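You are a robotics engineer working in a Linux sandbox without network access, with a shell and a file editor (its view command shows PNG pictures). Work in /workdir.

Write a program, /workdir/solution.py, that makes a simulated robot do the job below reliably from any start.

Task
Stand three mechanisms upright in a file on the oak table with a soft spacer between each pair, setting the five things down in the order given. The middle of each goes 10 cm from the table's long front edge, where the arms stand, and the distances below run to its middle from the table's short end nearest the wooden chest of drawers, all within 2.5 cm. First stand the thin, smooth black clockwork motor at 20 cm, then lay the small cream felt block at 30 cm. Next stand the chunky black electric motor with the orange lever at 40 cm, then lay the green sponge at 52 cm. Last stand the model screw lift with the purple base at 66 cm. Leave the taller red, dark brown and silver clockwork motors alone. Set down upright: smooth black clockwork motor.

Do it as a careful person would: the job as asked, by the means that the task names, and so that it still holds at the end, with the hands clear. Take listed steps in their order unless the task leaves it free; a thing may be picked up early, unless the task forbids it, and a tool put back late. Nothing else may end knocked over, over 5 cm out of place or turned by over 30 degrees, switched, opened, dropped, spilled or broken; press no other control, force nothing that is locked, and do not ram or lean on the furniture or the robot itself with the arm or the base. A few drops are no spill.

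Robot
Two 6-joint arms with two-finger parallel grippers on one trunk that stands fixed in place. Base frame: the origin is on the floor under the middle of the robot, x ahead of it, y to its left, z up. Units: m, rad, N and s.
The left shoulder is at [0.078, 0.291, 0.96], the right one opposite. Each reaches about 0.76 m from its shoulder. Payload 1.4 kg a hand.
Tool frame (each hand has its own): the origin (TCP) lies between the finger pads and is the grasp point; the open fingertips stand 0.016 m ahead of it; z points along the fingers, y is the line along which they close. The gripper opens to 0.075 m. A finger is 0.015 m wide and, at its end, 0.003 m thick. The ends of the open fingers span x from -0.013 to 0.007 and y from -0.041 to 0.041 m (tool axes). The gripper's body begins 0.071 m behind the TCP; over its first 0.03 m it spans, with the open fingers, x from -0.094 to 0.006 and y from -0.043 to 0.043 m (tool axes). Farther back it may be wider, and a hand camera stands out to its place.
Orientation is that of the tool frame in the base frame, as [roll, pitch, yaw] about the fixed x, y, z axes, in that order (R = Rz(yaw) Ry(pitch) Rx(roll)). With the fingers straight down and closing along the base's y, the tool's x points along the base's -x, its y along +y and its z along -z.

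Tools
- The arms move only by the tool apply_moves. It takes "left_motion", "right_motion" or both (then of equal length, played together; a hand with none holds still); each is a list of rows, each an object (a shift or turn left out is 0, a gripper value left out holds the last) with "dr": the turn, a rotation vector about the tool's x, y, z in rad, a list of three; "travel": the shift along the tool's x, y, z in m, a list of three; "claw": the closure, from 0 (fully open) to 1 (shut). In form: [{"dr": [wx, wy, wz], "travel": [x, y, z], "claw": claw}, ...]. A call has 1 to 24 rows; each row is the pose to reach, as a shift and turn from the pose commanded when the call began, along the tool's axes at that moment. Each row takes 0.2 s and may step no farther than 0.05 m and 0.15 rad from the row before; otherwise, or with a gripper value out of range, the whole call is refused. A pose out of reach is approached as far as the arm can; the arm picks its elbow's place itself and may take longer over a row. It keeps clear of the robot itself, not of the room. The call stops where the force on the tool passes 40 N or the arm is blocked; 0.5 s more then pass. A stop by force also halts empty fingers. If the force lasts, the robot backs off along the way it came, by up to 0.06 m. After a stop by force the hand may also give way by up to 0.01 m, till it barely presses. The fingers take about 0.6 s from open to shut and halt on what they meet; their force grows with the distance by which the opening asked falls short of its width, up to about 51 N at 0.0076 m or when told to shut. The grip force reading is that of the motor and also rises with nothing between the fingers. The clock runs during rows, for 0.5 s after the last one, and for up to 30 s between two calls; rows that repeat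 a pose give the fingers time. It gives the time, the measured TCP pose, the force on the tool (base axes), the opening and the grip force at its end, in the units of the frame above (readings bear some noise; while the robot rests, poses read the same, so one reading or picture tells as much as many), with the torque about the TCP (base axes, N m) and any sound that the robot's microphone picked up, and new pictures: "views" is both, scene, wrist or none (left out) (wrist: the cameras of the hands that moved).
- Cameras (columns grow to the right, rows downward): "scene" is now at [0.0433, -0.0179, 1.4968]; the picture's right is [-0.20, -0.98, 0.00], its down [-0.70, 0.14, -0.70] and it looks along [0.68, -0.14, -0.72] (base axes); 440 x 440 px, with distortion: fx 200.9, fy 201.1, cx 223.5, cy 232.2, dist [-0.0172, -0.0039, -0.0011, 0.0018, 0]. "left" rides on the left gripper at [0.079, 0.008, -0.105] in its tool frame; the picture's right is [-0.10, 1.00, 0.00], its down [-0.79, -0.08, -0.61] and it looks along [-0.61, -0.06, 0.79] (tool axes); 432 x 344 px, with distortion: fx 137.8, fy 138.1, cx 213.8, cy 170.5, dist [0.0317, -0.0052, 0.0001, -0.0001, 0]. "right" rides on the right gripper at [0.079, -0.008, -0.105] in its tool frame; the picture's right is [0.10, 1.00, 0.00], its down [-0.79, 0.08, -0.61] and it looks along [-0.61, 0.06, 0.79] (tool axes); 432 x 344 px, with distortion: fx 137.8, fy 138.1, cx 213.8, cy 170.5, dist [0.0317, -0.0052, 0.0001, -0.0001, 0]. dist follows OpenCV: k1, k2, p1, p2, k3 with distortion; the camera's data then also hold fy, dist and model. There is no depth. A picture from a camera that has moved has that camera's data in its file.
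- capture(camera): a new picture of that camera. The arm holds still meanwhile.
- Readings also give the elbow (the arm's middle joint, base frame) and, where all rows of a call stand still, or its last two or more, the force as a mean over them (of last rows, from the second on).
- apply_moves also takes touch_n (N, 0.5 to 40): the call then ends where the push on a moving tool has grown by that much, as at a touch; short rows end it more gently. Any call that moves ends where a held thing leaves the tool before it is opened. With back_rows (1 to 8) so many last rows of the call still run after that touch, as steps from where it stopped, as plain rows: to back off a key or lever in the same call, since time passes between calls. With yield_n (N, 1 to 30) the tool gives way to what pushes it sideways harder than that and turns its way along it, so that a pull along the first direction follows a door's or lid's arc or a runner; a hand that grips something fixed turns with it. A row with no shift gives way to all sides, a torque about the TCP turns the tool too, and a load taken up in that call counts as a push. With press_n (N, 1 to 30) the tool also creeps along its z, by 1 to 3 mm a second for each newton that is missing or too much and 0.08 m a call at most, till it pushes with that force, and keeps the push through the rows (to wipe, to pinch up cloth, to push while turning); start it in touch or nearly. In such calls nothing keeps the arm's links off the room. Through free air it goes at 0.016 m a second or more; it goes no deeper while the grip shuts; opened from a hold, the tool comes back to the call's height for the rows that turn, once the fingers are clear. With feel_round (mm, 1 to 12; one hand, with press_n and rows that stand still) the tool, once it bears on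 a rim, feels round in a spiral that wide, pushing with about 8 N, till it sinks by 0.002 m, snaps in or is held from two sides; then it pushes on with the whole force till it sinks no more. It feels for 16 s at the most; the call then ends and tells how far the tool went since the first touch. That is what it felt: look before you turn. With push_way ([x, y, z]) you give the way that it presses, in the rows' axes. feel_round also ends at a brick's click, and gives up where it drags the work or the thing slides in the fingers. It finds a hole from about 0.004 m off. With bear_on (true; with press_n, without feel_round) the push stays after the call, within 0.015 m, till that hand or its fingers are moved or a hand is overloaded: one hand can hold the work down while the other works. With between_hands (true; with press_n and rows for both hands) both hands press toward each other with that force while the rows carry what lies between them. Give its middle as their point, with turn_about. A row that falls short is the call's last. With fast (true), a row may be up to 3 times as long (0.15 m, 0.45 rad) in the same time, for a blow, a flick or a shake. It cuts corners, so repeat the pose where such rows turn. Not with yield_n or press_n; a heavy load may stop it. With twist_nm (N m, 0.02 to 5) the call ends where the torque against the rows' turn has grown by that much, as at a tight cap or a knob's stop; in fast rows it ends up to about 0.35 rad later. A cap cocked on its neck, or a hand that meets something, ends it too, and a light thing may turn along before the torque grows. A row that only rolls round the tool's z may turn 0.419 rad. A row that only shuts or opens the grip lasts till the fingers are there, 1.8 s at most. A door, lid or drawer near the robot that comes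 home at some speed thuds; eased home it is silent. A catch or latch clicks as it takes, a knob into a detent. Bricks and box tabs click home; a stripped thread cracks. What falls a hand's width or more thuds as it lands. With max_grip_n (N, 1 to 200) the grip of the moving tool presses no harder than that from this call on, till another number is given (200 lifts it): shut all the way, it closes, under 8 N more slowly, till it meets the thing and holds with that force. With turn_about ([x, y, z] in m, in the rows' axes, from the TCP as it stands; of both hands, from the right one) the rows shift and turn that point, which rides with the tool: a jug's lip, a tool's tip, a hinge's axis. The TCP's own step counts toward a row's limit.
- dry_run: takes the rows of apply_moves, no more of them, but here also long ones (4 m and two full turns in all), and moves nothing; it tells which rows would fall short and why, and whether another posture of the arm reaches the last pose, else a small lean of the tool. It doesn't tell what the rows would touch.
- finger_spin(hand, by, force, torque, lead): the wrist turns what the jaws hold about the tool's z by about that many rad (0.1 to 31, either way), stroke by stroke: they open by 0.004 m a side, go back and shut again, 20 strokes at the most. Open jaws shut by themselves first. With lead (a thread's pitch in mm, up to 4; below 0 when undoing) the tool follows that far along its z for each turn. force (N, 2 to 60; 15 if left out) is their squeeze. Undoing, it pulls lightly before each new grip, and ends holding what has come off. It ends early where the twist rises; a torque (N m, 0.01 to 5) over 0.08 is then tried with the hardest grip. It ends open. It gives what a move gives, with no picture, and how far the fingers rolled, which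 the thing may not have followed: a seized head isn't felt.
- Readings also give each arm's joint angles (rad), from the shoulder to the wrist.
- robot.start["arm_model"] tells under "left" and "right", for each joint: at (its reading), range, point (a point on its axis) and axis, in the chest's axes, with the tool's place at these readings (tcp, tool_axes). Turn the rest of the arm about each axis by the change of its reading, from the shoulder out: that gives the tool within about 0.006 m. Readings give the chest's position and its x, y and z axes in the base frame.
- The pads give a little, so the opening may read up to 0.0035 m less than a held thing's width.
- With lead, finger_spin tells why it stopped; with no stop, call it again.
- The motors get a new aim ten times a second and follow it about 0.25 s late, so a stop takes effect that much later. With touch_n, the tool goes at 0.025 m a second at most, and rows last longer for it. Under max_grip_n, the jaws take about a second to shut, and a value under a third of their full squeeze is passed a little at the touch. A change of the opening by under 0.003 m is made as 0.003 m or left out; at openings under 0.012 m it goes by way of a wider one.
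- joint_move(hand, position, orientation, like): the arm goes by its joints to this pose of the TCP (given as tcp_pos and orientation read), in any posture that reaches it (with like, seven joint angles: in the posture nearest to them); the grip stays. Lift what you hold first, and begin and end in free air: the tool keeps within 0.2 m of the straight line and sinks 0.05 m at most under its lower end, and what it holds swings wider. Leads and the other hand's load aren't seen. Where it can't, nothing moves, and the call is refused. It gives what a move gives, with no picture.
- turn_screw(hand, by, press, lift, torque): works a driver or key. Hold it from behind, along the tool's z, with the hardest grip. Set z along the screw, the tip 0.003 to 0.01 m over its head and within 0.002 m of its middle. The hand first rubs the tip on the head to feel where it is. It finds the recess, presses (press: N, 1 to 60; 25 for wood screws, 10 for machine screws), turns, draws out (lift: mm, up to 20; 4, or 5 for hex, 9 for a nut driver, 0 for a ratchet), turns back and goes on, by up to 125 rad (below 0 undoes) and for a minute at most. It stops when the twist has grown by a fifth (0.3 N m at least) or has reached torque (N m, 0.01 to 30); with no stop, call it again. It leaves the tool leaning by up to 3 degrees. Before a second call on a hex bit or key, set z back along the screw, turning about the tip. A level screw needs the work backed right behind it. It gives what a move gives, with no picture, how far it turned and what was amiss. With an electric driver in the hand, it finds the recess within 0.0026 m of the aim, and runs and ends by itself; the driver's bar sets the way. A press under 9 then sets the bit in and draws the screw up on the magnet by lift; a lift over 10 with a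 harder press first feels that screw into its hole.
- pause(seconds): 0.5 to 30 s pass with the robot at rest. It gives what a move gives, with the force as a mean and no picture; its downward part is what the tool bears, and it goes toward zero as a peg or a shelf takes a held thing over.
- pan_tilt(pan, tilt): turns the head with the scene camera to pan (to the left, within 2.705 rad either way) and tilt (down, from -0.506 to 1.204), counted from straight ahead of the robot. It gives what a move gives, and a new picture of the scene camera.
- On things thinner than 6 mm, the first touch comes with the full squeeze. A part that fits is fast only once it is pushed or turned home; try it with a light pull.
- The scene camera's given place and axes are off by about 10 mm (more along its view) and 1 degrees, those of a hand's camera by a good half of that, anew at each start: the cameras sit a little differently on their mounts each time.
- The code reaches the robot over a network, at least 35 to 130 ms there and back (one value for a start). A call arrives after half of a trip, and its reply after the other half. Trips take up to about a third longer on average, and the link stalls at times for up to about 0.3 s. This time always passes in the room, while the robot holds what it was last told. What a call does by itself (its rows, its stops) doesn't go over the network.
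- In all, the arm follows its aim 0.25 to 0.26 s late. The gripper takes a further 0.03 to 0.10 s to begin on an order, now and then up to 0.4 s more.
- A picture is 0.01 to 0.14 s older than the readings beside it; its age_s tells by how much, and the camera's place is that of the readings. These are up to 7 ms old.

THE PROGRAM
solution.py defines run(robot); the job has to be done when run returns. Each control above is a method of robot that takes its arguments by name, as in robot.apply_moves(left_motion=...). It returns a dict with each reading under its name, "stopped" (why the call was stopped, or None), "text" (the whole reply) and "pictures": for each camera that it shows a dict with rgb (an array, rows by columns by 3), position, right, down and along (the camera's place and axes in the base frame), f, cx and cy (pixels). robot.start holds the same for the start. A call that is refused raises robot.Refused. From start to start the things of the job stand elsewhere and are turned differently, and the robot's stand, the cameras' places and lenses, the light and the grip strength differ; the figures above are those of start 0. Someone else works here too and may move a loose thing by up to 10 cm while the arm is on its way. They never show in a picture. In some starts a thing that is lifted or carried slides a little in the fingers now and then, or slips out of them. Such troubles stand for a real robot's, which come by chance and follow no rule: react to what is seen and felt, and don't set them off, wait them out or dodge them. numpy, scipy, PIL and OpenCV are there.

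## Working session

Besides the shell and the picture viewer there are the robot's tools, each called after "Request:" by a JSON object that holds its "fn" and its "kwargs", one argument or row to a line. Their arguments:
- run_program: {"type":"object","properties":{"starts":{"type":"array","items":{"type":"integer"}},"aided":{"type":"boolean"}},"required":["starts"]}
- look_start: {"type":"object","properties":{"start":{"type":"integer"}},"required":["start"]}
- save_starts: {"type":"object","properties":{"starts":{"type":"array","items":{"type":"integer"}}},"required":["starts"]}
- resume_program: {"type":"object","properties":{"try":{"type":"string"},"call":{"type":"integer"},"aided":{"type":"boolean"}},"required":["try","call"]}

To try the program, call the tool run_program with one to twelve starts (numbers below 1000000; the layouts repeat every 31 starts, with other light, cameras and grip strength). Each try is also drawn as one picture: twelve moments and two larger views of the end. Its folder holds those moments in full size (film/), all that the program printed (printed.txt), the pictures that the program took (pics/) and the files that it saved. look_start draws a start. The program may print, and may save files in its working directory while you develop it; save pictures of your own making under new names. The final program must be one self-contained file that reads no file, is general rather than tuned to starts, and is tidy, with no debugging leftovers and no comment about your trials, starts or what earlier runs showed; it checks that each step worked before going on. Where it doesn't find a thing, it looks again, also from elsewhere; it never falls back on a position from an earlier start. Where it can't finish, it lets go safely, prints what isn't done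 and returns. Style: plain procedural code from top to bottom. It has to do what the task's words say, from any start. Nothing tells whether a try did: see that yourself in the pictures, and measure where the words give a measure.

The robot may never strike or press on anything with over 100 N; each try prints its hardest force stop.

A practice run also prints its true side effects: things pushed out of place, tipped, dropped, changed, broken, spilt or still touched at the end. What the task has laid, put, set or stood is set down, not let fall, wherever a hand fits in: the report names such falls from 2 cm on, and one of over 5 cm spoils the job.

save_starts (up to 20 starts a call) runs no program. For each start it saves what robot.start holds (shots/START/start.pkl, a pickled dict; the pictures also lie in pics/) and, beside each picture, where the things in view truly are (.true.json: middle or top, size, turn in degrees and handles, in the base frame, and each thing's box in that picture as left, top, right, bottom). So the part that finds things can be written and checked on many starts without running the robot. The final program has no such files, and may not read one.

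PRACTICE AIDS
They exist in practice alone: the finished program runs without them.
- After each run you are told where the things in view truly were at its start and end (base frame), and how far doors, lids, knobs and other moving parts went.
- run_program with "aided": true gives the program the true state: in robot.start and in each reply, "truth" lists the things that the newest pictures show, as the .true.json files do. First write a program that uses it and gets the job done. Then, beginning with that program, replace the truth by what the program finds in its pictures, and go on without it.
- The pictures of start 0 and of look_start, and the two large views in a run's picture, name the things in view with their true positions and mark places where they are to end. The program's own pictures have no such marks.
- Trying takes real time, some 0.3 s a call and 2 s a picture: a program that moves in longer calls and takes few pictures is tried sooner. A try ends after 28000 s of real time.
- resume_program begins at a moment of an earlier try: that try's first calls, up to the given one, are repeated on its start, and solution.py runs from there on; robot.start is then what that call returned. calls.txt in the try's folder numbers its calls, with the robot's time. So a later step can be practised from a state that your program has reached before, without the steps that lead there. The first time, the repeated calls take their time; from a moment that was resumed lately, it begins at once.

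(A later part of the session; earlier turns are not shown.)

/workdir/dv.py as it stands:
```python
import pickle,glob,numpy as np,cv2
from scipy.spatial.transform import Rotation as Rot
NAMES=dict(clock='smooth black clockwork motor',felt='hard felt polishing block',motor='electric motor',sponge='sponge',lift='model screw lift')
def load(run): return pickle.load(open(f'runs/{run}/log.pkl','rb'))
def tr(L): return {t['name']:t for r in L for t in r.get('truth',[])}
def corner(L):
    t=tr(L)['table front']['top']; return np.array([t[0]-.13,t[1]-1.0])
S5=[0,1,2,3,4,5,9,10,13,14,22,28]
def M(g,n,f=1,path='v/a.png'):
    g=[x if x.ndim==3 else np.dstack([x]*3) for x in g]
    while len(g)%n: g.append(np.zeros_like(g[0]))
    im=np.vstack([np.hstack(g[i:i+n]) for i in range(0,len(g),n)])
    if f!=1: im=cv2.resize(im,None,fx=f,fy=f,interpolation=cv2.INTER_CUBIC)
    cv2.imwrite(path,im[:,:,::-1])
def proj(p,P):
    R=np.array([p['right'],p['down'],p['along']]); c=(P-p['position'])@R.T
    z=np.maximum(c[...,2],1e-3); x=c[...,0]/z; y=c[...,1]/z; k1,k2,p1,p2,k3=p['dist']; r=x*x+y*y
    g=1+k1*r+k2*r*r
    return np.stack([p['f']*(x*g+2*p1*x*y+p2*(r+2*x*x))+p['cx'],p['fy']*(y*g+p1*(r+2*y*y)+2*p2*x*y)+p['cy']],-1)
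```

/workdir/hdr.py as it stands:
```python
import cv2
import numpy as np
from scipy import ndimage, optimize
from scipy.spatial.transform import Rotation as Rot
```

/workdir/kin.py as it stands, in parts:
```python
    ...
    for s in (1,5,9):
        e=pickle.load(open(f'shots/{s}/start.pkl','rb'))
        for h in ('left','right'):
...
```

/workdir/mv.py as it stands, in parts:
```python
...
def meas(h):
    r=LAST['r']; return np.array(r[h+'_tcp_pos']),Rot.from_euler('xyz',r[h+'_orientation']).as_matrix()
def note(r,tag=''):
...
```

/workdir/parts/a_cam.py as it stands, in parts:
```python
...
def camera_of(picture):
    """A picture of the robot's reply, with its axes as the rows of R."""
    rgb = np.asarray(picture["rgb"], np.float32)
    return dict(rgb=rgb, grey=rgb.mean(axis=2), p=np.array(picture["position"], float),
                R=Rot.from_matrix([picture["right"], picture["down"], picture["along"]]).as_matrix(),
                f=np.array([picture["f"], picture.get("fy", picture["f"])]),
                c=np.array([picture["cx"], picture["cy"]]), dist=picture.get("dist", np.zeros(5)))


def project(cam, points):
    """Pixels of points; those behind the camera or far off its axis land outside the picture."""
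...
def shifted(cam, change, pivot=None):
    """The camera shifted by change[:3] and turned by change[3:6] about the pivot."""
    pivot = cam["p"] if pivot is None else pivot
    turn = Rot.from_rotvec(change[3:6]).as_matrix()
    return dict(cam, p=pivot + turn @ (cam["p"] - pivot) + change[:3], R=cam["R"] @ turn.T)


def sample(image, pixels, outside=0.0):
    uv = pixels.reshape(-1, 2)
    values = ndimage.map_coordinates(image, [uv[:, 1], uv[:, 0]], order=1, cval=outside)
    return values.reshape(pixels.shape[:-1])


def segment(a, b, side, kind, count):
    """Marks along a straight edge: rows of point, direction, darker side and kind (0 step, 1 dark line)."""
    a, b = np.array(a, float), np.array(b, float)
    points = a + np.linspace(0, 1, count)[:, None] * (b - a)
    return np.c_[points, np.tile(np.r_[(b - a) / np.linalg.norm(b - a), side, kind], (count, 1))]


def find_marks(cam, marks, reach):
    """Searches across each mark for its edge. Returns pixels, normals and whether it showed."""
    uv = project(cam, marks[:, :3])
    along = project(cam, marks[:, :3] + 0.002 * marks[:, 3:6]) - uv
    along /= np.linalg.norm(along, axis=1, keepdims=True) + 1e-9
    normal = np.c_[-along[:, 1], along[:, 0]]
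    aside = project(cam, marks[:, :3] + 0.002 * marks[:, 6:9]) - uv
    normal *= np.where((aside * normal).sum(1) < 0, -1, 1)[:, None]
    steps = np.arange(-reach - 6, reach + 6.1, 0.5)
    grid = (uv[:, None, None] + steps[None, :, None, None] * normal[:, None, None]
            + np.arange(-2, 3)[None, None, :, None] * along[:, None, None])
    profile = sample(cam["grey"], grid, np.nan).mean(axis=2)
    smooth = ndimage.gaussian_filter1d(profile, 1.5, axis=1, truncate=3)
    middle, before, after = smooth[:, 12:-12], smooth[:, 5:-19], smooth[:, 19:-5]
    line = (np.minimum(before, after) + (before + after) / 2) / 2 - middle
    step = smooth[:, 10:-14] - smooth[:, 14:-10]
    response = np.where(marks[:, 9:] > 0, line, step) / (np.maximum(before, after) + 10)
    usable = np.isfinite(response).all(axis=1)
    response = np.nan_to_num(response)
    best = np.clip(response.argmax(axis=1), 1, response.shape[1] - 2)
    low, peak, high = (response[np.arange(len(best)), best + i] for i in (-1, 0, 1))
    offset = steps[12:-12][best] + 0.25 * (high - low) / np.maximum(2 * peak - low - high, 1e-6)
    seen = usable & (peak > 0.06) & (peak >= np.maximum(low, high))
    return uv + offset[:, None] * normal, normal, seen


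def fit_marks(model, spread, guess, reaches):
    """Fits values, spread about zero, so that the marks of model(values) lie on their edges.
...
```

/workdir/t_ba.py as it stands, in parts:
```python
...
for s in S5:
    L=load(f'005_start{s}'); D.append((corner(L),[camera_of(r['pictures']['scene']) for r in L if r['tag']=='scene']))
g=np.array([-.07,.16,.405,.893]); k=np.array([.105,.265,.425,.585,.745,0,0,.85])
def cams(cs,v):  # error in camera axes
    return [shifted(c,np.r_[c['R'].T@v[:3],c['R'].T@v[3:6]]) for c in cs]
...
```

View /workdir/v/a.png

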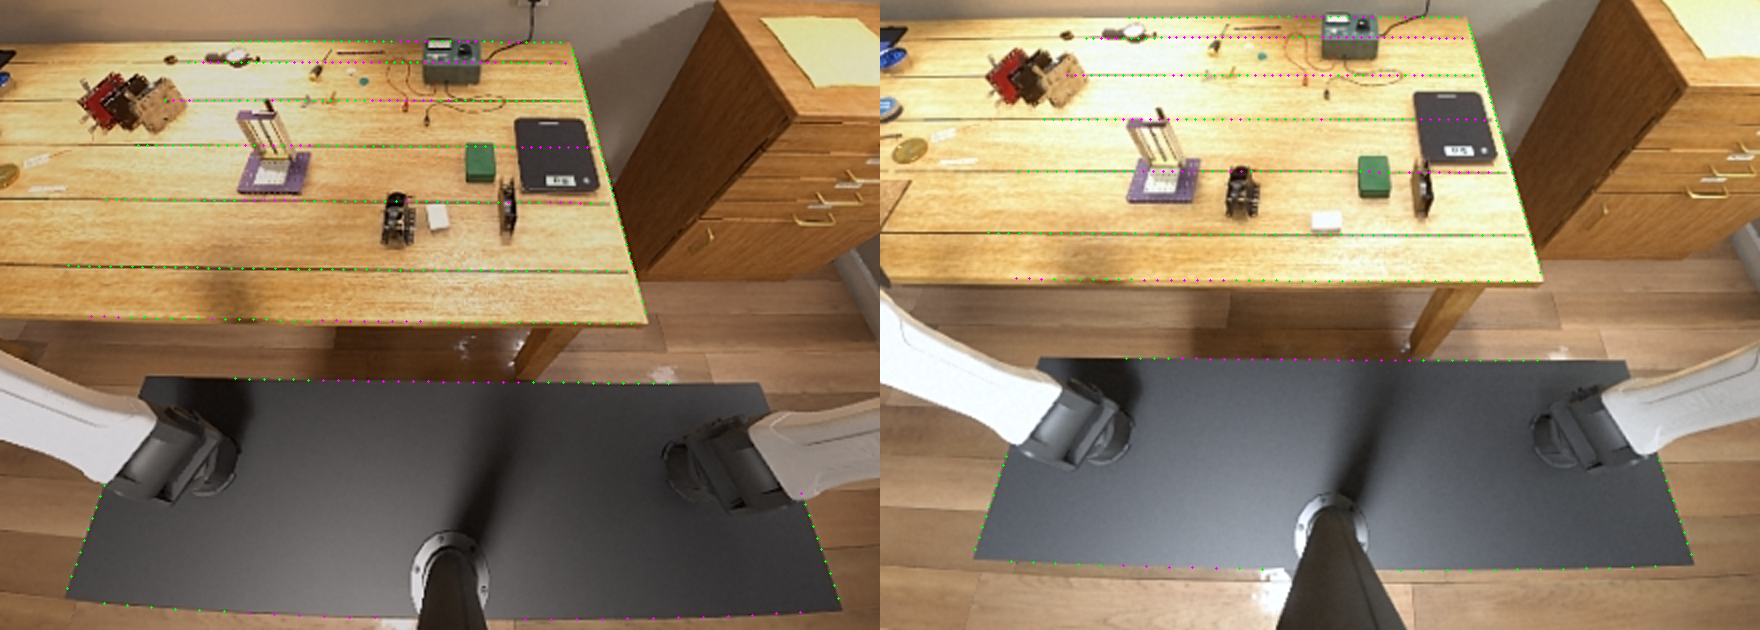

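```bash
cd /workdir
python3 - <<'E'
from dv import *
g=[]
for h in ('left','right'):
    A=[];
    for s in range(31):
        d=pickle.load(open(f'shots/{s}/start.pkl','rb')); p=d['pictures'][h]; A.append(p['rgb'])
        if s<2:
            R=Rot.from_euler('xyz',d[h+'_orientation']).as_matrix(); print(h,(R.T@(p['position']-d[h+'_tcp_pos'])).round(4),(np.array([p['right'],p['down'],p['along']])@R).round(4).tolist())
    for s in S5:
        for r in load(f'005_start{s}'):
            if r['tag'] in NAMES and h in r['pictures']: A.append(r['pictures'][h]['rgb'])
    im=np.median(A,0).astype('u1'); im=(255*(im/255.)**.6).astype('u1')
    im=cv2.resize(im[130:270,90:340],None,fx=4,fy=4,interpolation=cv2.INTER_CUBIC)
    R=Rot.from_euler('xyz',d[h+'_orientation']).as_matrix()
    for sy in (-1,1):
        for x in (-.013,-.003,.007):
            for z in (.016,0,-.02):
                u=(proj(p,np.array(d[h+'_tcp_pos'])+R@[x,sy*.0375,z])-[90,130])*4+1.5
                cv2.circle(im,tuple(int(a) for a in u),2,{-.013:(255,0,0),-.003:(0,255,0),.007:(0,0,255)}[x],-1)
    for u in range(100,340,20): cv2.putText(im,str(u),((u-90)*4,12),0,.4,(0,0,0)); cv2.line(im,((u-90)*4+2,0),((u-90)*4+2,20),(0,0,0))
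    for u in range(140,270,20): cv2.putText(im,str(u),(0,(u-130)*4),0,.4,(0,0,0)); cv2.line(im,(0,(u-130)*4+2),(20,(u-130)*4+2),(0,0,0))
    g.append(im)
M(g,1)
E
```

```text
left [ 0.0802  0.0072 -0.1047] [[-0.0978, 0.9953, -0.0], [-0.7876, -0.0774, -0.6114], [-0.6085, -0.0598, 0.7913]]
left [ 0.0793  0.0089 -0.1048] [[-0.0973, 0.9953, -0.0001], [-0.7872, -0.0771, -0.6118], [-0.6089, -0.0594, 0.791]]
right [ 0.0794 -0.008  -0.1056] [[0.0967, 0.9953, -0.0009], [-0.7877, 0.076, -0.6115], [-0.6085, 0.0598, 0.7913]]
right [ 0.0794 -0.007  -0.1059] [[0.0978, 0.9952, 0.0002], [-0.787, 0.0775, -0.6121], [-0.6093, 0.0597, 0.7907]]
```

View /workdir/v/a.png

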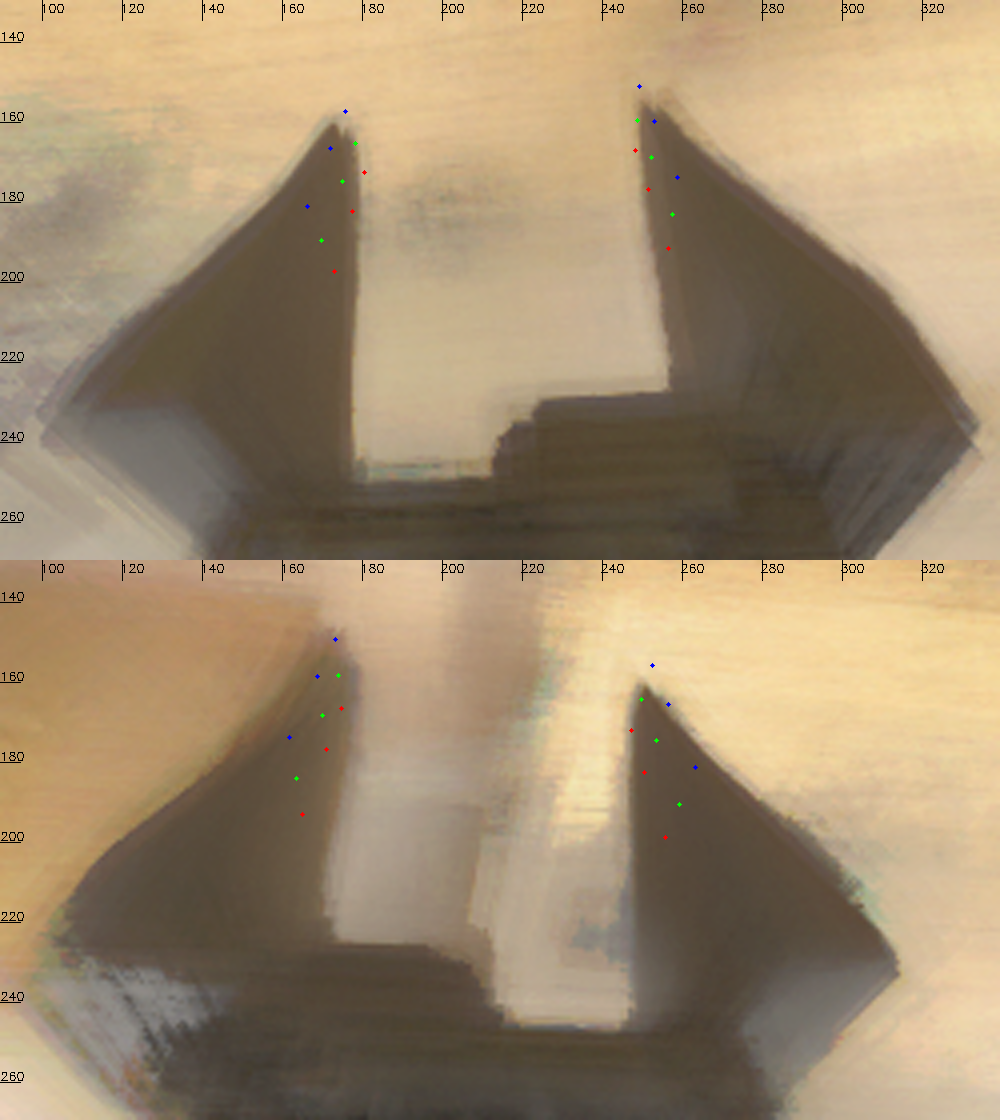

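```bash
cd /workdir; cat > t_fing.py <<'E'
from dv import *
exec(open('hdr.py').read()); exec(open('parts/a_cam.py').read())
np.set_printoptions(precision=4,suppress=True,linewidth=150)
def intool(r,h):
    c=camera_of(r['pictures'][h]); R=Rot.from_euler('xyz',r[h+'_orientation']).as_matrix()
    return dict(c,p=R.T@(c['p']-r[h+'_tcp_pos']),R=c['R']@R)
def fing(g):
    return np.vstack([m for s in(-1,1) for m in (segment([g[0],s*.0375,.010],[g[1],s*.0375,-.03],[0,s,0],0,12),segment([.003,s*g[2],.011],[.003,s*g[3],-.012],[0,-s,0],0,10))])
g=np.array([-.014,-.045,.041,.05])
D=[]
for s in S5:
    L=load(f'005_start{s}')
    for h in('left','right'): D.append([intool(r,h) for r in L if r['tag'] in NAMES and h in r['pictures']])
sp=np.r_[.006,.006,.012,[.006]*3]
def sh(c,v): return shifted(c,np.r_[c['R'].T@v[:3],v[3:]])
for it in range(3):
    V=np.array([fit_marks(lambda v:[(sh(c,v),fing(g)) for c in cs],sp,np.zeros(6),(14,7,3,2))[0] for cs in D])
    v,ok=fit_marks(lambda v:[(sh(c,v[4+6*i:10+6*i]),fing(g+v[:4])) for i,cs in enumerate(D) for c in cs],np.r_[[.02]*4,np.tile(sp,len(D))],np.r_[np.zeros(4),V.ravel()],(3,))
    g=g+v[:4]; print(g,ok.mean())
V=v[4:].reshape(-1,6); print((V[:,:3]*1000).round(1).T, np.degrees(V[:,3:]).std(0),V.mean(0))
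ims=[]
for cs,v in list(zip(D,V))[:12]:
    c=cs[-1]; im=cv2.resize(c['rgb'][130:250,130:300].astype('u1'),None,fx=2.5,fy=2.5,interpolation=cv2.INTER_CUBIC)
    for u in project(sh(c,v),fing(g)[:,:3]): cv2.circle(im,tuple(int(a) for a in (u-130)*2.5+.75),1,(0,255,0),-1)
    ims.append(im)
M(ims,4)
E
time python3 t_fing.py
```

```text
[-0.0178 -0.0439  0.0382  0.0438] 0.9848484848484849
[-0.0168 -0.0437  0.0405  0.0447] 0.9848484848484849
[-0.0171 -0.0437  0.0402  0.0446] 0.9878787878787879
[[-0.2 -1.   6.6 -6.2  2.8 -2.3  6.   0.7 -3.4  3.8 -2.8 -2.4  2.1 -3.6 -2.7  6.9  1.5  2.3  2.4  2.2 -3.7 -1.5  0.   0.8]
 [ 1.7  8.   4.3  2.1  2.5 -1.6  1.6 -1.3  2.7  0.7  4.8  1.5 -0.4 -3.8  4.8  5.9  1.7 -0.4 -1.4  2.7  0.1  6.9 -0.8  3.3]
 [11.1 10.9 15.8  3.1  7.2 -2.7  3.9  4.2  3.4  5.  12.8 -1.6  7.1  1.8  6.   6.8  7.3  3.8  6.8 10.1  7.3  4.8  2.   7.2]] [0.1272 0.0319 0.0736] [ 0.0003  0.0019  0.006  -0.0009 -0.0002  0.0003]
real	0m38.617s
user	0m35.784s
sys	0m0.337s
```

View /workdir/v/a.png

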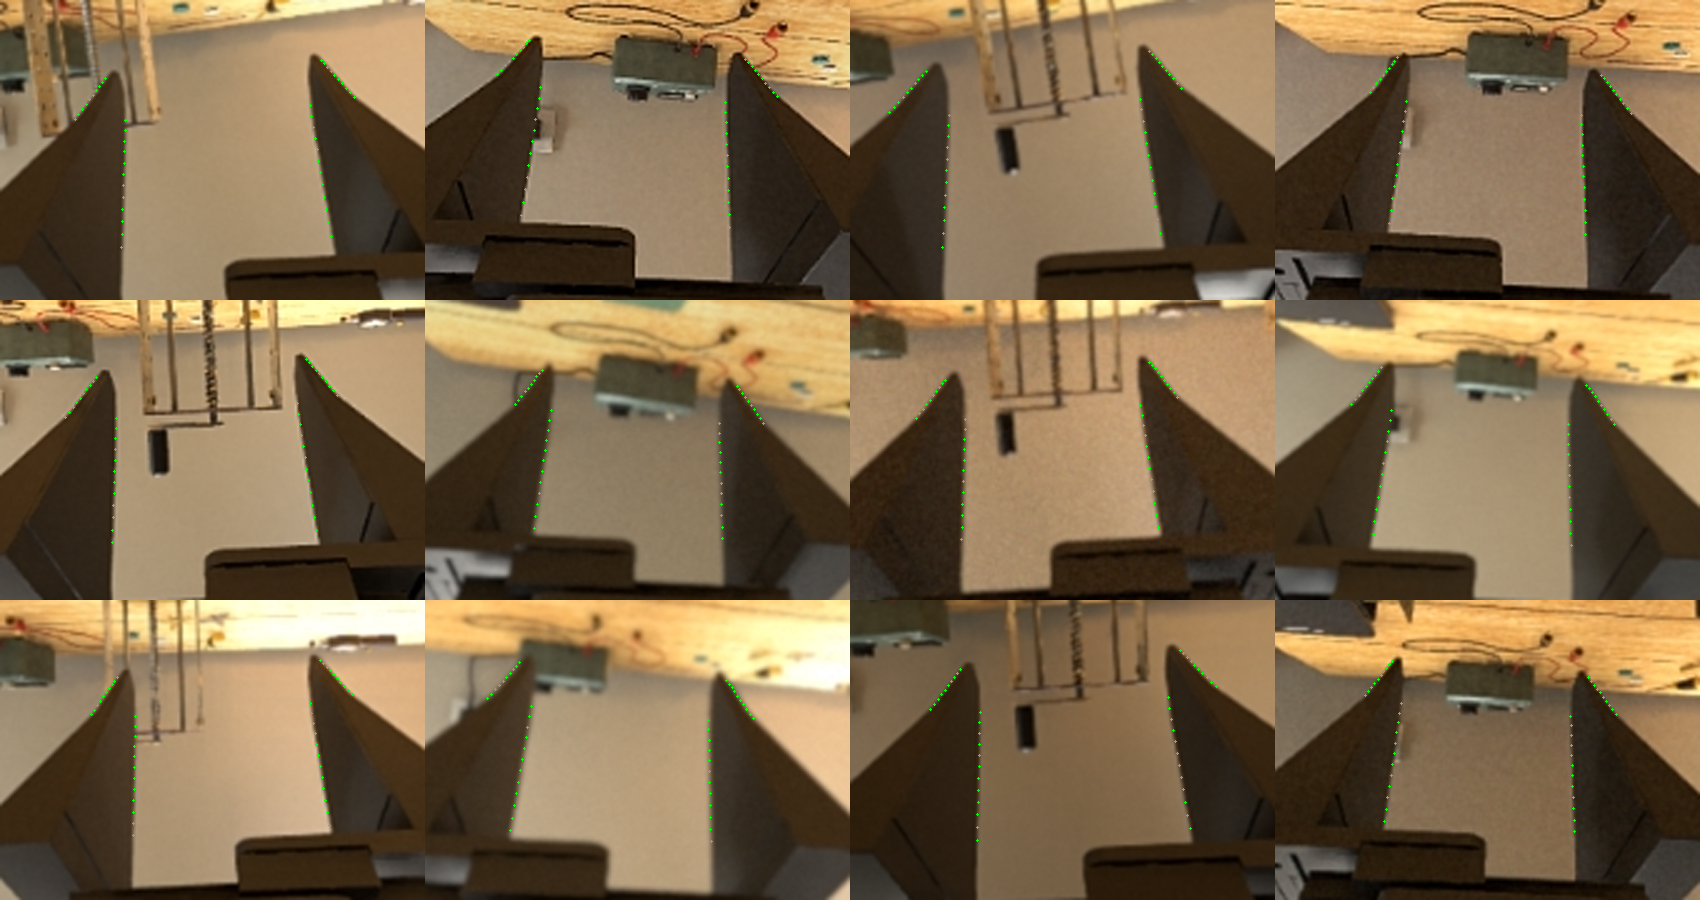

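```bash
cd /workdir; cat > parts/b_calib.py <<'E'
# ---------------------------------------------------------------- the table and the cameras' true places

def turn_z(angle):
    return Rot.from_euler("z", angle).as_matrix()


def on_table(table, depth, along, height=0.0):
    """Base coordinates of points given from the table's front edge and its end by the drawers."""
    local = np.stack(np.broadcast_arrays(depth, along, height), -1).astype(float)
    return local @ turn_z(table[2]).T + [table[0], table[1], TABLE_Z]


def table_marks(table, count):
    """The gaps between the planks and the rim of the table top."""
    back, left = turn_z(table[2]).T[:2]
    marks = [segment(on_table(table, d, 0.03), on_table(table, d, 1.2), back, 1, count) for d in PLANK_GAPS]
    for depth, side in ((0.0, -back), (TABLE_DEPTH, back)):
        marks.append(segment(on_table(table, depth, 0.03), on_table(table, depth, 1.2), side, 0, count))
    marks.append(segment(on_table(table, 0.02, 0), on_table(table, 0.8, 0), -left, 0, count))
    return np.vstack(marks)


def stand_marks():
    """The rim of the dark plate on which the robot's arms stand."""
    back, front, half, z = STAND_PLATE
    marks = [segment([front, -0.3, z], [front, 0.3, z], [-1, 0, 0], 0, 30)]
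    for s in (-1, 1):
        marks.append(segment([back, s * 0.38, z], [back, s * 0.08, z], [1, 0, 0], 0, 12))
        marks.append(segment([back + 0.01, s * half, z], [back + 0.11, s * half, z], [0, -s, 0], 0, 10))
    return np.vstack(marks)


def remounted(cam, error):
    """The camera with an error of its mount (in its own axes) taken into account."""
    return shifted(cam, np.r_[error[:3] @ cam["R"], error[3:6] @ cam["R"]])


def rough_table(cam):
    """The table's corner and turn, from a view rectified onto the height of its top."""
    step = 0.004
    xs, ys = np.arange(0.1, 1.2, step), np.arange(-0.9, 0.6, step)
    best = (-np.inf, None)
    for yaw in np.radians(np.arange(-9, 9.1, 1.5)):
        top = sample(cam["grey"], project(cam, on_table((0, 0, yaw), xs[:, None], ys[None, :])), np.nan)
        rows = np.nan_to_num(top[:, np.abs(ys - 0.1) < 0.3])
        across = ndimage.gaussian_filter1d(rows.mean(axis=1), 0.8)
        gap = np.minimum(np.roll(across, 4), np.roll(across, -4)) - across
        rise = np.roll(across, -4) - np.roll(across, 4)
        fronts = np.arange(15, 115)
        score = 0.5 * rise[fronts] + sum(gap[fronts + round(d / step)] for d in PLANK_GAPS[:3])
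        front = fronts[score.argmax()]
        if score.max() > best[0]:
            strip = top[front + 5:front + 150]
            end = np.median(np.nan_to_num(strip[:, 6:] - strip[:, :-6]), axis=0).argmax() + 3
            best = (score.max(), np.r_[on_table((0, 0, yaw), xs[front], ys[end])[:2], yaw])
    return best[1]


def fit_table(cams):
    """The head camera's mount error and the table's place, or None where the edges don't agree."""
    spread = np.array([0.01, 0.01, 0.025, 0.017, 0.017, 0.017])
    stand = stand_marks()
    error, _ = fit_marks(lambda v: [(remounted(c, v), stand) for c in cams], spread, np.zeros(6), (16, 8, 4))
    rough = rough_table(remounted(cams[0], error))

    def model(v):
        marks = np.vstack([stand, table_marks(rough + v[6:], 50)])
        return [(remounted(c, v), marks) for c in cams]

    values, agree = fit_marks(model, np.r_[spread, 0.03, 0.03, 0.02], np.r_[error, 0, 0, 0], (6, 3, 2))
    agree = agree.reshape(len(cams), -1).any(axis=0)
    lines = agree[len(stand):].reshape(-1, 50).mean(axis=1)
    if agree[:len(stand)].mean() < 0.5 or min(lines[0], lines[1], lines[-1]) < 0.4:
        return None
    return values[:6], rough + values[6:]


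def fit_hand_mount(cam, p, R):
    """A hand camera's place in the tool's frame, set right by the outline of the open fingers."""
    marks = []
    for s in (-1, 1):
        marks.append(segment([-0.012, s * 0.0375, 0.0065], [-0.0385, s * 0.0375, -0.0335], [0, s, 0], 0, 12))
        marks.append(segment([0.008, s * 0.0402, 0.0075], [0.008, s * 0.0446, -0.0155], [0, -s, 0], 0, 10))
    marks = np.vstack(marks)
    local = dict(cam, p=(cam["p"] - p) @ R, R=cam["R"] @ R)
    spread = np.array([0.005, 0.005, 0.008, 0.005, 0.005, 0.005])
    error, agree = fit_marks(lambda v: [(remounted(local, v), marks)], spread, np.zeros(6), (14, 7, 3, 2))
    local = remounted(local, error)
    return (local["p"], local["R"]) if agree.mean() > 0.8 else None


def silhouette(cam, parts, window=None, zoom=1):
    """A mask of convex parts (corner points each) in the picture, or in a window of it."""
    u0, v0, u1, v1 = window or (0, 0, cam["grey"].shape[1], cam["grey"].shape[0])
    mask = np.zeros(((v1 - v0) * zoom, (u1 - u0) * zoom), np.uint8)
    for uv in project(cam, np.asarray(parts)):
        corners = np.round(((uv - [u0, v0] + 0.5) * zoom - 0.5) * 16).astype(np.int32)
        cv2.fillConvexPoly(mask, cv2.convexHull(corners), 1, cv2.LINE_8, 4)
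    return mask


def box(x, y, z):
    return np.array([[a, b, c] for a in x for b in y for c in z], float)


def hand_parts(opening):
    """Convex parts of the gripper in the tool's frame: two per finger, the body and the camera."""
    parts = []
    for s in (-1, 1):
        levels = [box(x, (s * opening / 2, s * (opening / 2 + thick)), (z,)) for z, x, thick in FINGER_SECTIONS]
        parts += [np.vstack(pair) for pair in zip(levels, levels[1:])]
    return np.array(parts + [box(*GRIPPER_BODY), box(*HAND_CAMERA)])


def fit_hand_view(cam, tcp, table, guess, wide):
    """How the hand truly lies off its reading (shift, and turn about the TCP), from the plank gaps."""
    spread = np.r_[[0.006] * 3, [0.05] * 3] * (1.0 if wide else 0.5)
    first = shifted(cam, guess, tcp)
    marks = table_marks(table, 240)
    uv = project(first, marks[:, :3])
    run = np.r_[0, np.cumsum(np.linalg.norm(np.diff(uv, axis=0), axis=1))]
    marks = marks[(np.diff(run // 5, prepend=-1) > 0) & (sample(cam["free"], uv) > 0.5)]
    gaps = marks[marks[:, 9] > 0, :3]
    if len(gaps) < 20:
        return guess, 0
    closed = cv2.morphologyEx(cam["grey"], cv2.MORPH_CLOSE, np.ones((13, 1), np.uint8))
    ridge = np.clip((closed - cam["grey"]) / (closed + 10) - 0.08, 0, 0.25) * (closed > 70) * cam["free"]
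    random = np.random.default_rng(0)
    middle, width = np.zeros(6), spread
    for blur in (5, 4, 3, 2, 1.5):
        trials = middle + random.normal(size=(1200, 6)) * width
        total = guess + trials
        points = (gaps - tcp - total[:, None, :3]) @ Rot.from_rotvec(total[:, 3:]).as_matrix() + tcp
        score = sample(cv2.GaussianBlur(ridge, (0, 0), blur) * blur, project(cam, points)).sum(axis=1)
        best = trials[np.argsort(0.5 * ((trials / spread) ** 2).sum(axis=1) * 0.4 - score)[:40]]
        middle, width = best.mean(axis=0), best.std(axis=0) + 0.05 * spread
    values, agree = fit_marks(lambda v: [(shifted(cam, guess + v, tcp), marks)], spread, middle, (6, 3, 2))
    return guess + values, int(agree.sum())
E
cat > parts/0_const.py <<'E'

TABLE_Z, TABLE_DEPTH = 0.76, 0.838
PLANK_GAPS = (0.10, 0.26, 0.42, 0.58, 0.742)      # from the table's front edge
STAND_PLATE = (-0.0785, 0.1609, 0.4283, 0.8657)   # back, front, half width, height

# The gripper in the tool's frame. Finger sections: z, span in x, thickness.
FINGER_SECTIONS = ((0.016, (-0.013, 0.007), 0.0035), (-0.015, (-0.028, 0.008), 0.008), (-0.062, (-0.06, 0.006), 0.034))
GRIPPER_BODY = ((-0.094, 0.006), (-0.05, 0.05), (-0.16, -0.066))
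HAND_CAMERA = ((0.0, 0.105), (-0.032, 0.032), (-0.14, -0.085))
E
cat > ld.py <<'E'
from dv import *
for f in ['hdr.py']+sorted(glob.glob('parts/*.py')): exec(compile(open(f).read(),f,'exec'))
np.set_printoptions(precision=4,suppress=True,linewidth=170)
def toolpose(r,h): return np.array(r[h+'_tcp_pos']),Rot.from_euler('xyz',r[h+'_orientation']).as_matrix()
E
cat > t_hand.py <<'E'
from ld import *
import time
ims=[];OUT={}
for s in S5:
    L=load(f'005_start{s}'); c=corner(L); t0=time.time()
    err,table=fit_table([camera_of(r['pictures']['scene']) for r in L if r['tag']=='scene'][::-1])
    print(s,'table err',((table[:2]-c)*1000).round(1),np.degrees(table[2]).round(2),round(time.time()-t0,1)); OUT[s]=dict(err=err,table=table)
    for h in('right','left'):
        rs=[r for r in L if r['tag'] in NAMES and h in r['pictures']]
        m=fit_hand_mount(camera_of(rs[-1]['pictures'][h]),*toolpose(rs[-1],h)); OUT[s][h]=m
        for r in rs:
            p,R=toolpose(r,h); cam=camera_of(r['pictures'][h]); cam.update(p=p+R@m[0],R=m[1]@R.T)
            cam['free']=1-cv2.dilate(silhouette(cam,hand_parts(.075)[:-1]@R.T+p),np.ones((5,5),'u1')).astype('f4')
            v,n=fit_hand_view(cam,p,table,np.zeros(6),True); OUT[s][r['tag']]=v
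            if s in(0,1,2,3,4,28): print('    ',h,r['tag'],(v[:3]*1000).round(1),np.degrees(v[3:]).round(1),n)
            im=(cam['rgb']*(.6+.4*cam['free'][...,None])).astype('u1')
            for u in project(shifted(cam,v,p),table_marks(table,100)[:,:3]): cv2.circle(im,tuple(int(round(a)) for a in u),0,(0,0,255),-1)
            ims.append(im[:250,36:396][::-1,::-1])
M(ims[5:20]+ims[-5:],5,1.1)
pickle.dump(OUT,open('cal5.pkl','wb'))
V=np.array([OUT[s][n] for s in S5 for n in NAMES]); print(V.mean(0),V.std(0))
E
time python3 t_hand.py
```

```text
0 table err [ 0.9 -0. ] 0.07 0.4
     right clock [ 2.1 -0.5  0.4] [-1.5  0.2  0.9] 203
     right sponge [ 1.6  3.4 -2.6] [-1.5  0.3  0.6] 148
     left felt [ 4.   1.6 -0.9] [ 2.8 -0.7 -1.2] 197
     left motor [-0.1 -0.4  1. ] [ 2.4 -0.  -1.4] 162
     left lift [-0.3  1.  -1.7] [ 2.5  0.4 -0.8] 151
1 table err [0.1 0.8] 0.05 0.3
     right clock [-1.3  2.5 -3.6] [ 3.   1.8 -3.8] 71
     right sponge [-0.6  3.9  1. ] [ 1.2 -1.3 -0.5] 173
     left felt [ 0.8  1.1 -0.9] [ 4.4  0.1 -3.3] 132
     left motor [-0.5  1.3  2.1] [ 4.5  0.6 -3. ] 139
     left lift [-1.1  0.4 -1.2] [ 4.1  0.5 -2.4] 139
2 table err [0.  0.7] 0.05 0.3
     right clock [ 2.8  0.6 -6.8] [-3.2  1.8  3.1] 145
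     right sponge [ 2.   0.6 -7.4] [-3.7  2.8  2.9] 172
     left felt [10.5  0.  -1.9] [5.8 0.8 0.2] 51
     left motor [ 1.8  1.  -2.8] [0.  0.7 1.4] 186
     left lift [ 0.4  0.5 -3. ] [-1.3  1.1  1.2] 187
3 table err [ 1. -0.] 0.06 0.3
     right clock [1.  1.5 4.3] [-0.7 -1.5 -0. ] 205
     right sponge [ 3.2 -0.   2.5] [ 2.2  2.1 -1. ] 63
     left felt [ 5.  -0.4  0.6] [-1.1  2.8  0.1] 141
     left motor [-0.8  0.   1.2] [-1.3 -0.4  0.2] 171
     left lift [-1.9  0.8  2.2] [-1.6 -1.  -0.1] 164
4 table err [0.3 0.3] 0.04 0.3
     right clock [-0.1  2.3  6.3] [-1.3 -1.6 -0.2] 181
     right sponge [2.4 0.2 2.8] [-5.  -0.4 -4.7] 85
     left felt [ 2.  -2.4 -0.3] [0.6 2.6 3.3] 140
     left motor [-8.3 -0.2  1. ] [ 0.1 -1.2  3.7] 102
     left lift [  1.1   0.1 -10.7] [-2.7  3.4  3. ] 199
5 table err [0.3 0.5] 0.03 0.3
9 table err [0.4 0.9] 0.03 0.3
10 table err [ 0.9 -0.1] 0.05 0.3
13 table err [0.2 0.2] 0.04 0.3
14 table err [-0.   1.2] 0.04 0.3
22 table err [0.4 1.4] 0.04 0.3
28 table err [0.4 1.7] 0.05 0.3
     right clock [-5.5 -8.1  3.5] [ 1.7  0.8 -2.4] 105
     right sponge [-0.5  1.2  6.4] [ 0.2 -2.1  1.2] 180
     left felt [ 3.1  3.5 -5.6] [ 2.8  1.6 -1.1] 210
     left motor [-1.   0.5 -3.3] [ 2.1  2.1 -1.2] 152
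     left lift [ 0.8  0.1 -7.2] [ 0.9  2.3 -0.7] 208
[ 0.0007  0.0005 -0.0003  0.0046  0.0124 -0.0095] [0.003  0.002  0.0044 0.0351 0.041  0.0307]
real	0m17.023s
user	0m14.858s
sys	0m1.606s
```

View /workdir/v/a.png

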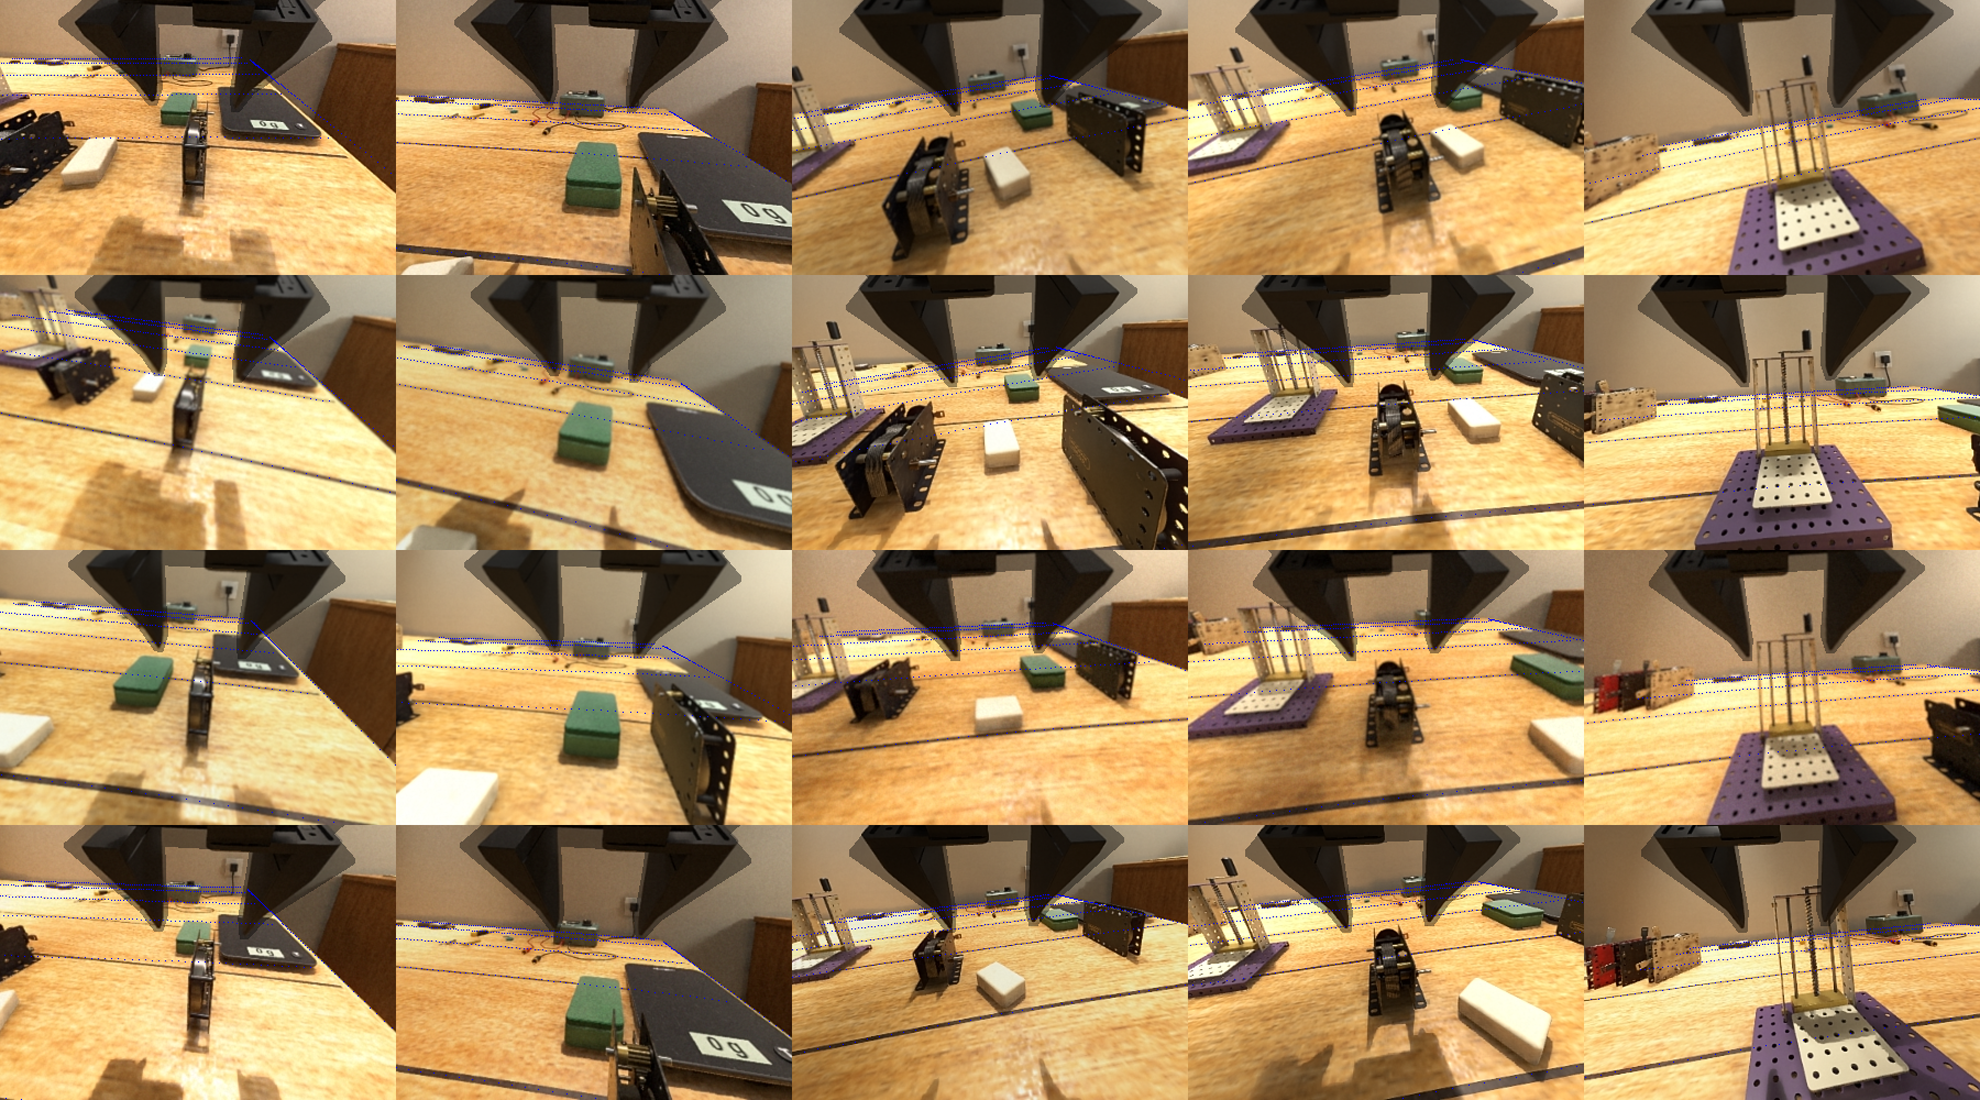

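```bash
cd /workdir
python3 - <<'E'
import re
s=open('parts/a_cam.py').read()
a=s.index('    steps = np.arange(-reach - 6'); b=s.index('    usable = ')
s=s[:a]+'''    steps = np.arange(-reach, reach + 0.1, 0.5)
    padded = np.arange(-reach - 7, reach + 7.1, 0.5)
    grid = (uv[:, None, None] + padded[None, :, None, None] * normal[:, None, None]
            + np.arange(-2, 3)[None, None, :, None] * along[:, None, None])
    profile = sample(cam["grey"], grid, np.nan).mean(axis=2)
    sharp, soft = (ndimage.gaussian_filter1d(profile, s, axis=1, truncate=3) for s in (1.5, 4))

    def at(curve, lag):
        return curve[:, 14 + lag:14 + lag + len(steps)]

    thin = (np.minimum(at(sharp, -7), at(sharp, 7)) + (at(sharp, -7) + at(sharp, 7)) / 2) / 2 - at(sharp, 0)
    thick = np.minimum(at(sharp, -13), at(sharp, 13)) - at(soft, 0)
    step = at(sharp, -2) - at(sharp, 2)
    response = np.where(marks[:, 9:] > 0, np.maximum(thin, 0) + np.maximum(thick, 0), step)
    response /= np.maximum(at(sharp, -13), at(sharp, 13)).mean(axis=1, keepdims=True) + 10
'''+s[b:]
s=s.replace("steps[12:-12][best]","steps[best]")
open('parts/a_cam.py','w').write(s)
s=open('parts/b_calib.py').read()
s=s[:s.index('def fit_hand_view')]+'''def fit_hand_view(cam, tcp, table, guess, span):
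    """How the hand truly lies off its reading (shift, and turn about the TCP), from the table's lines.

    Turns of up to span about the guess are searched. Also returns how many marks agree."""
    first = shifted(cam, guess, tcp)
    marks = table_marks(table, 240)
    uv = project(first, marks[:, :3])
    run = np.r_[0, np.cumsum(np.linalg.norm(np.diff(uv, axis=0), axis=1))]
    marks = marks[(np.diff(run // 6, prepend=-1) > 0) & (sample(cam["free"], uv) > 0.5)]
    if len(marks) < 30:
        return guess, 0
    grey = cam["grey"]
    closed = cv2.morphologyEx(grey, cv2.MORPH_CLOSE, np.ones((13, 1), np.uint8))
    ridge = np.clip((closed - grey) / (closed + 10) - 0.08, 0, 0.2) * cv2.erode(wood(cam, closed), np.ones((5, 5)))
    rim = np.hypot(*np.gradient(cv2.GaussianBlur(grey, (0, 0), 1.2))) / (closed + 10)
    near = np.linalg.norm(marks[:, :3] - cam["p"], axis=1) < 0.22
    maps = ((marks[:, 9] == 0, cv2.GaussianBlur(np.minimum(rim, 0.06), (0, 0), 1.5) * 2),
            ((marks[:, 9] > 0) & ~near, cv2.GaussianBlur(ridge, (0, 0), 1.5) * 1.5),
            ((marks[:, 9] > 0) & near, cv2.GaussianBlur(ridge, (0, 0), 4)))
    angles = np.radians(np.arange(-span, span + 0.1))
    turns = np.stack(np.meshgrid(angles, angles, angles, indexing="ij"), -1).reshape(-1, 3)
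    matrices = Rot.from_rotvec(guess[3:] + turns).as_matrix()
    score = sum(sample(image * cam["free"], project(cam, (marks[use, :3] - tcp - guess[:3]) @ matrices + tcp)).sum(1)
                for use, image in maps if use.any())
    spread = np.r_[[0.004] * 3, [np.radians(span) / 3] * 3]
    best = (-np.inf, guess, 0)
    for _ in range(4):
        turn = turns[score.argmax()]
        score[np.linalg.norm(turns - turn, axis=1) < np.radians(2.2)] = -1
        values, agree = fit_marks(lambda v: [(shifted(cam, guess + v, tcp), marks)], spread,
                                  np.r_[0, 0, 0, turn], (6, 3, 2))
        merit = agree.sum() - ((values / spread) ** 2).sum()
        if merit > best[0]:
            best = (merit, guess + values, int(agree.sum()))
    return best[1:]


def wood(cam, closed):
    """1 where the surroundings are as bright and warm as the table top."""
    blurred = cv2.blur(cam["rgb"], (3, 13))
    return ((closed > 80) & (blurred[..., 0] > 1.05 * blurred[..., 2])).astype(np.float32)
'''
open('parts/b_calib.py','w').write(s)
s=open('t_hand.py').read()
s=s.replace("np.zeros(6),True)","np.zeros(6),8)").replace("if s in(0,1,2,3,4,28): print('    ',h,r['tag'],(v[:3]*1000).round(1),np.degrees(v[3:]).round(1),n)","print('  ',(v[:3]*1000).round().astype(int),np.degrees(v[3:]).round(1),n,end='')").replace("print(s,'table err',((table[:2]-c)*1000).round(1),np.degrees(table[2]).round(2),round(time.time()-t0,1))","print('\\n',s,((table[:2]-c)*1000).round(1),end='')")
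open('t_hand.py','w').write(s)
E
time python3 t_hand.py
```

```text
 0 [ 0.9 -0.5]   [2 0 1] [-1.5  0.3  0.8] 168   [ 2  2 -3] [-1.5  0.3  0.5] 124   [4 1 0] [ 2.8 -0.6 -1.2] 161   [3 1 0] [ 3.1  0.3 -0.6] 137   [-1  0 -1] [ 2.5  0.4 -0.8] 131
 1 [0.  0.5]   [1 0 2] [ 1.2 -1.2 -0.6] 119   [0 3 1] [ 1.2 -1.3 -0.5] 150   [1 1 0] [ 4.9  0.5 -2.5] 119   [0 0 1] [ 4.5  0.5 -3. ] 118   [-1  0 -1] [ 4.1  0.5 -2.4] 116
 2 [0.1 0.5]   [ 0 -2  1] [-3.1  3.1  3.1] 150   [ 2  1 -7] [-3.6  2.8  2.9] 147   [ 3  1 -3] [0.6 0.8 1.9] 116   [ 2  0 -2] [0.  0.7 1.4] 156   [ 0  0 -3] [-1.2  1.2  1.2] 163
 3 [ 1.  -0.3]   [1 1 4] [-0.7 -1.5 -0. ] 170   [ 1 -1  4] [-0.5 -1.8 -0.4] 118   [ 0  1 -1] [-0.6  0.3  0.5] 137   [0 0 1] [-1.3 -0.5  0.2] 153   [-1  0  1] [-1.5 -1.2  0. ] 142
 4 [ 0.4 -0.2]   [0 1 5] [-1.4 -1.9 -0.3] 155   [-1  0 -2] [-0.4 -2.9  1.4] 101   [ 3  0 -1] [0.8 2.4 3.5] 136   [ 2  1 -6] [0.  2.6 3.6] 145   [ 0  0 -9] [-2.7  3.6  3.1] 171
 5 [0.2 0.4]   [-1 -1  1] [ 0.5  1.7 -1.4] 125   [ 1  1 -4] [ 0.6  1.3 -0.7] 118   [2 2 1] [-0.4 -1.4  1. ] 117   [3 1 1] [-0.2 -1.5  1.1] 116   [2 0 3] [-1.  -1.4  0.1] 149
 9 [0.5 0.7]   [-1  3  6] [ 0.7 -1.3  0. ] 171   [ 0 -1  2] [ 0.5 -1.6  0.3] 130   [-1  0  4] [-1.4 -4.  -1.9] 145   [4 1 3] [ 0.3 -4.6 -1.1] 112   [3 0 8] [ 1.2 -5.  -1.2] 141
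 10 [ 1.  -0.5]   [2 0 3] [-1.  -0.8  1.2] 176   [2 1 2] [-1.1 -0.9  0.9] 160   [ 3  1 -2] [0.7 0.6 0.5] 141   [ 0  0 -1] [0.1 0.6 0.5] 108   [ 0  0 -2] [-1.2  0.7  0.3] 169
 13 [0.1 0. ]   [ 1 -3 -5] [ 0.9  2.8 -1.2] 171   [-2  1 -5] [ 0.9  3.3 -1. ] 129   [ 6  3 -6] [3.7 2.3 0.1] 165   [ 2  0 -6] [ 2.2  2.8 -0.3] 141   [-3  0 -6] [0.5 3.5 0. ] 121
 14 [0.  1.1]   [1 0 1] [ 0.6  0.2 -0.6] 181   [ 2  2 -1] [0.9 0.5 0.1] 114   [2 1 3] [-0.9 -2.1 -1.2] 121   [3 0 4] [-0.9 -2.8 -1.4] 120   [2 0 5] [ 0.5 -3.7 -1.6] 111
 22 [0.4 1. ]   [1 0 0] [-0.5  0.4 -2.7] 153   [0 0 0] [ 0.5  0.7 -2.7] 159   [ 1  2 -4] [1.2 3.5 1.9] 118   [ 2  0 -5] [-0.2  2.6  0.1] 167   [-2  0 -4] [-1.4  2.1 -0.5] 153
 28 [0.5 1.4]   [1 0 4] [ 0.6 -2.3  1.5] 135   [0 0 6] [ 0.2 -2.2  1.2] 149   [ 3  2 -5] [ 2.9  1.7 -1. ] 181   [ 1  0 -5] [ 2.2  1.9 -1.2] 127   [ 0  0 -6] [ 0.9  2.4 -0.7] 183[ 0.001   0.0005 -0.0005  0.0054  0.0022  0.0002] [0.0016 0.001  0.0037 0.0301 0.0367 0.0262]
real	0m22.647s
user	0m17.473s
sys	0m1.515s
```

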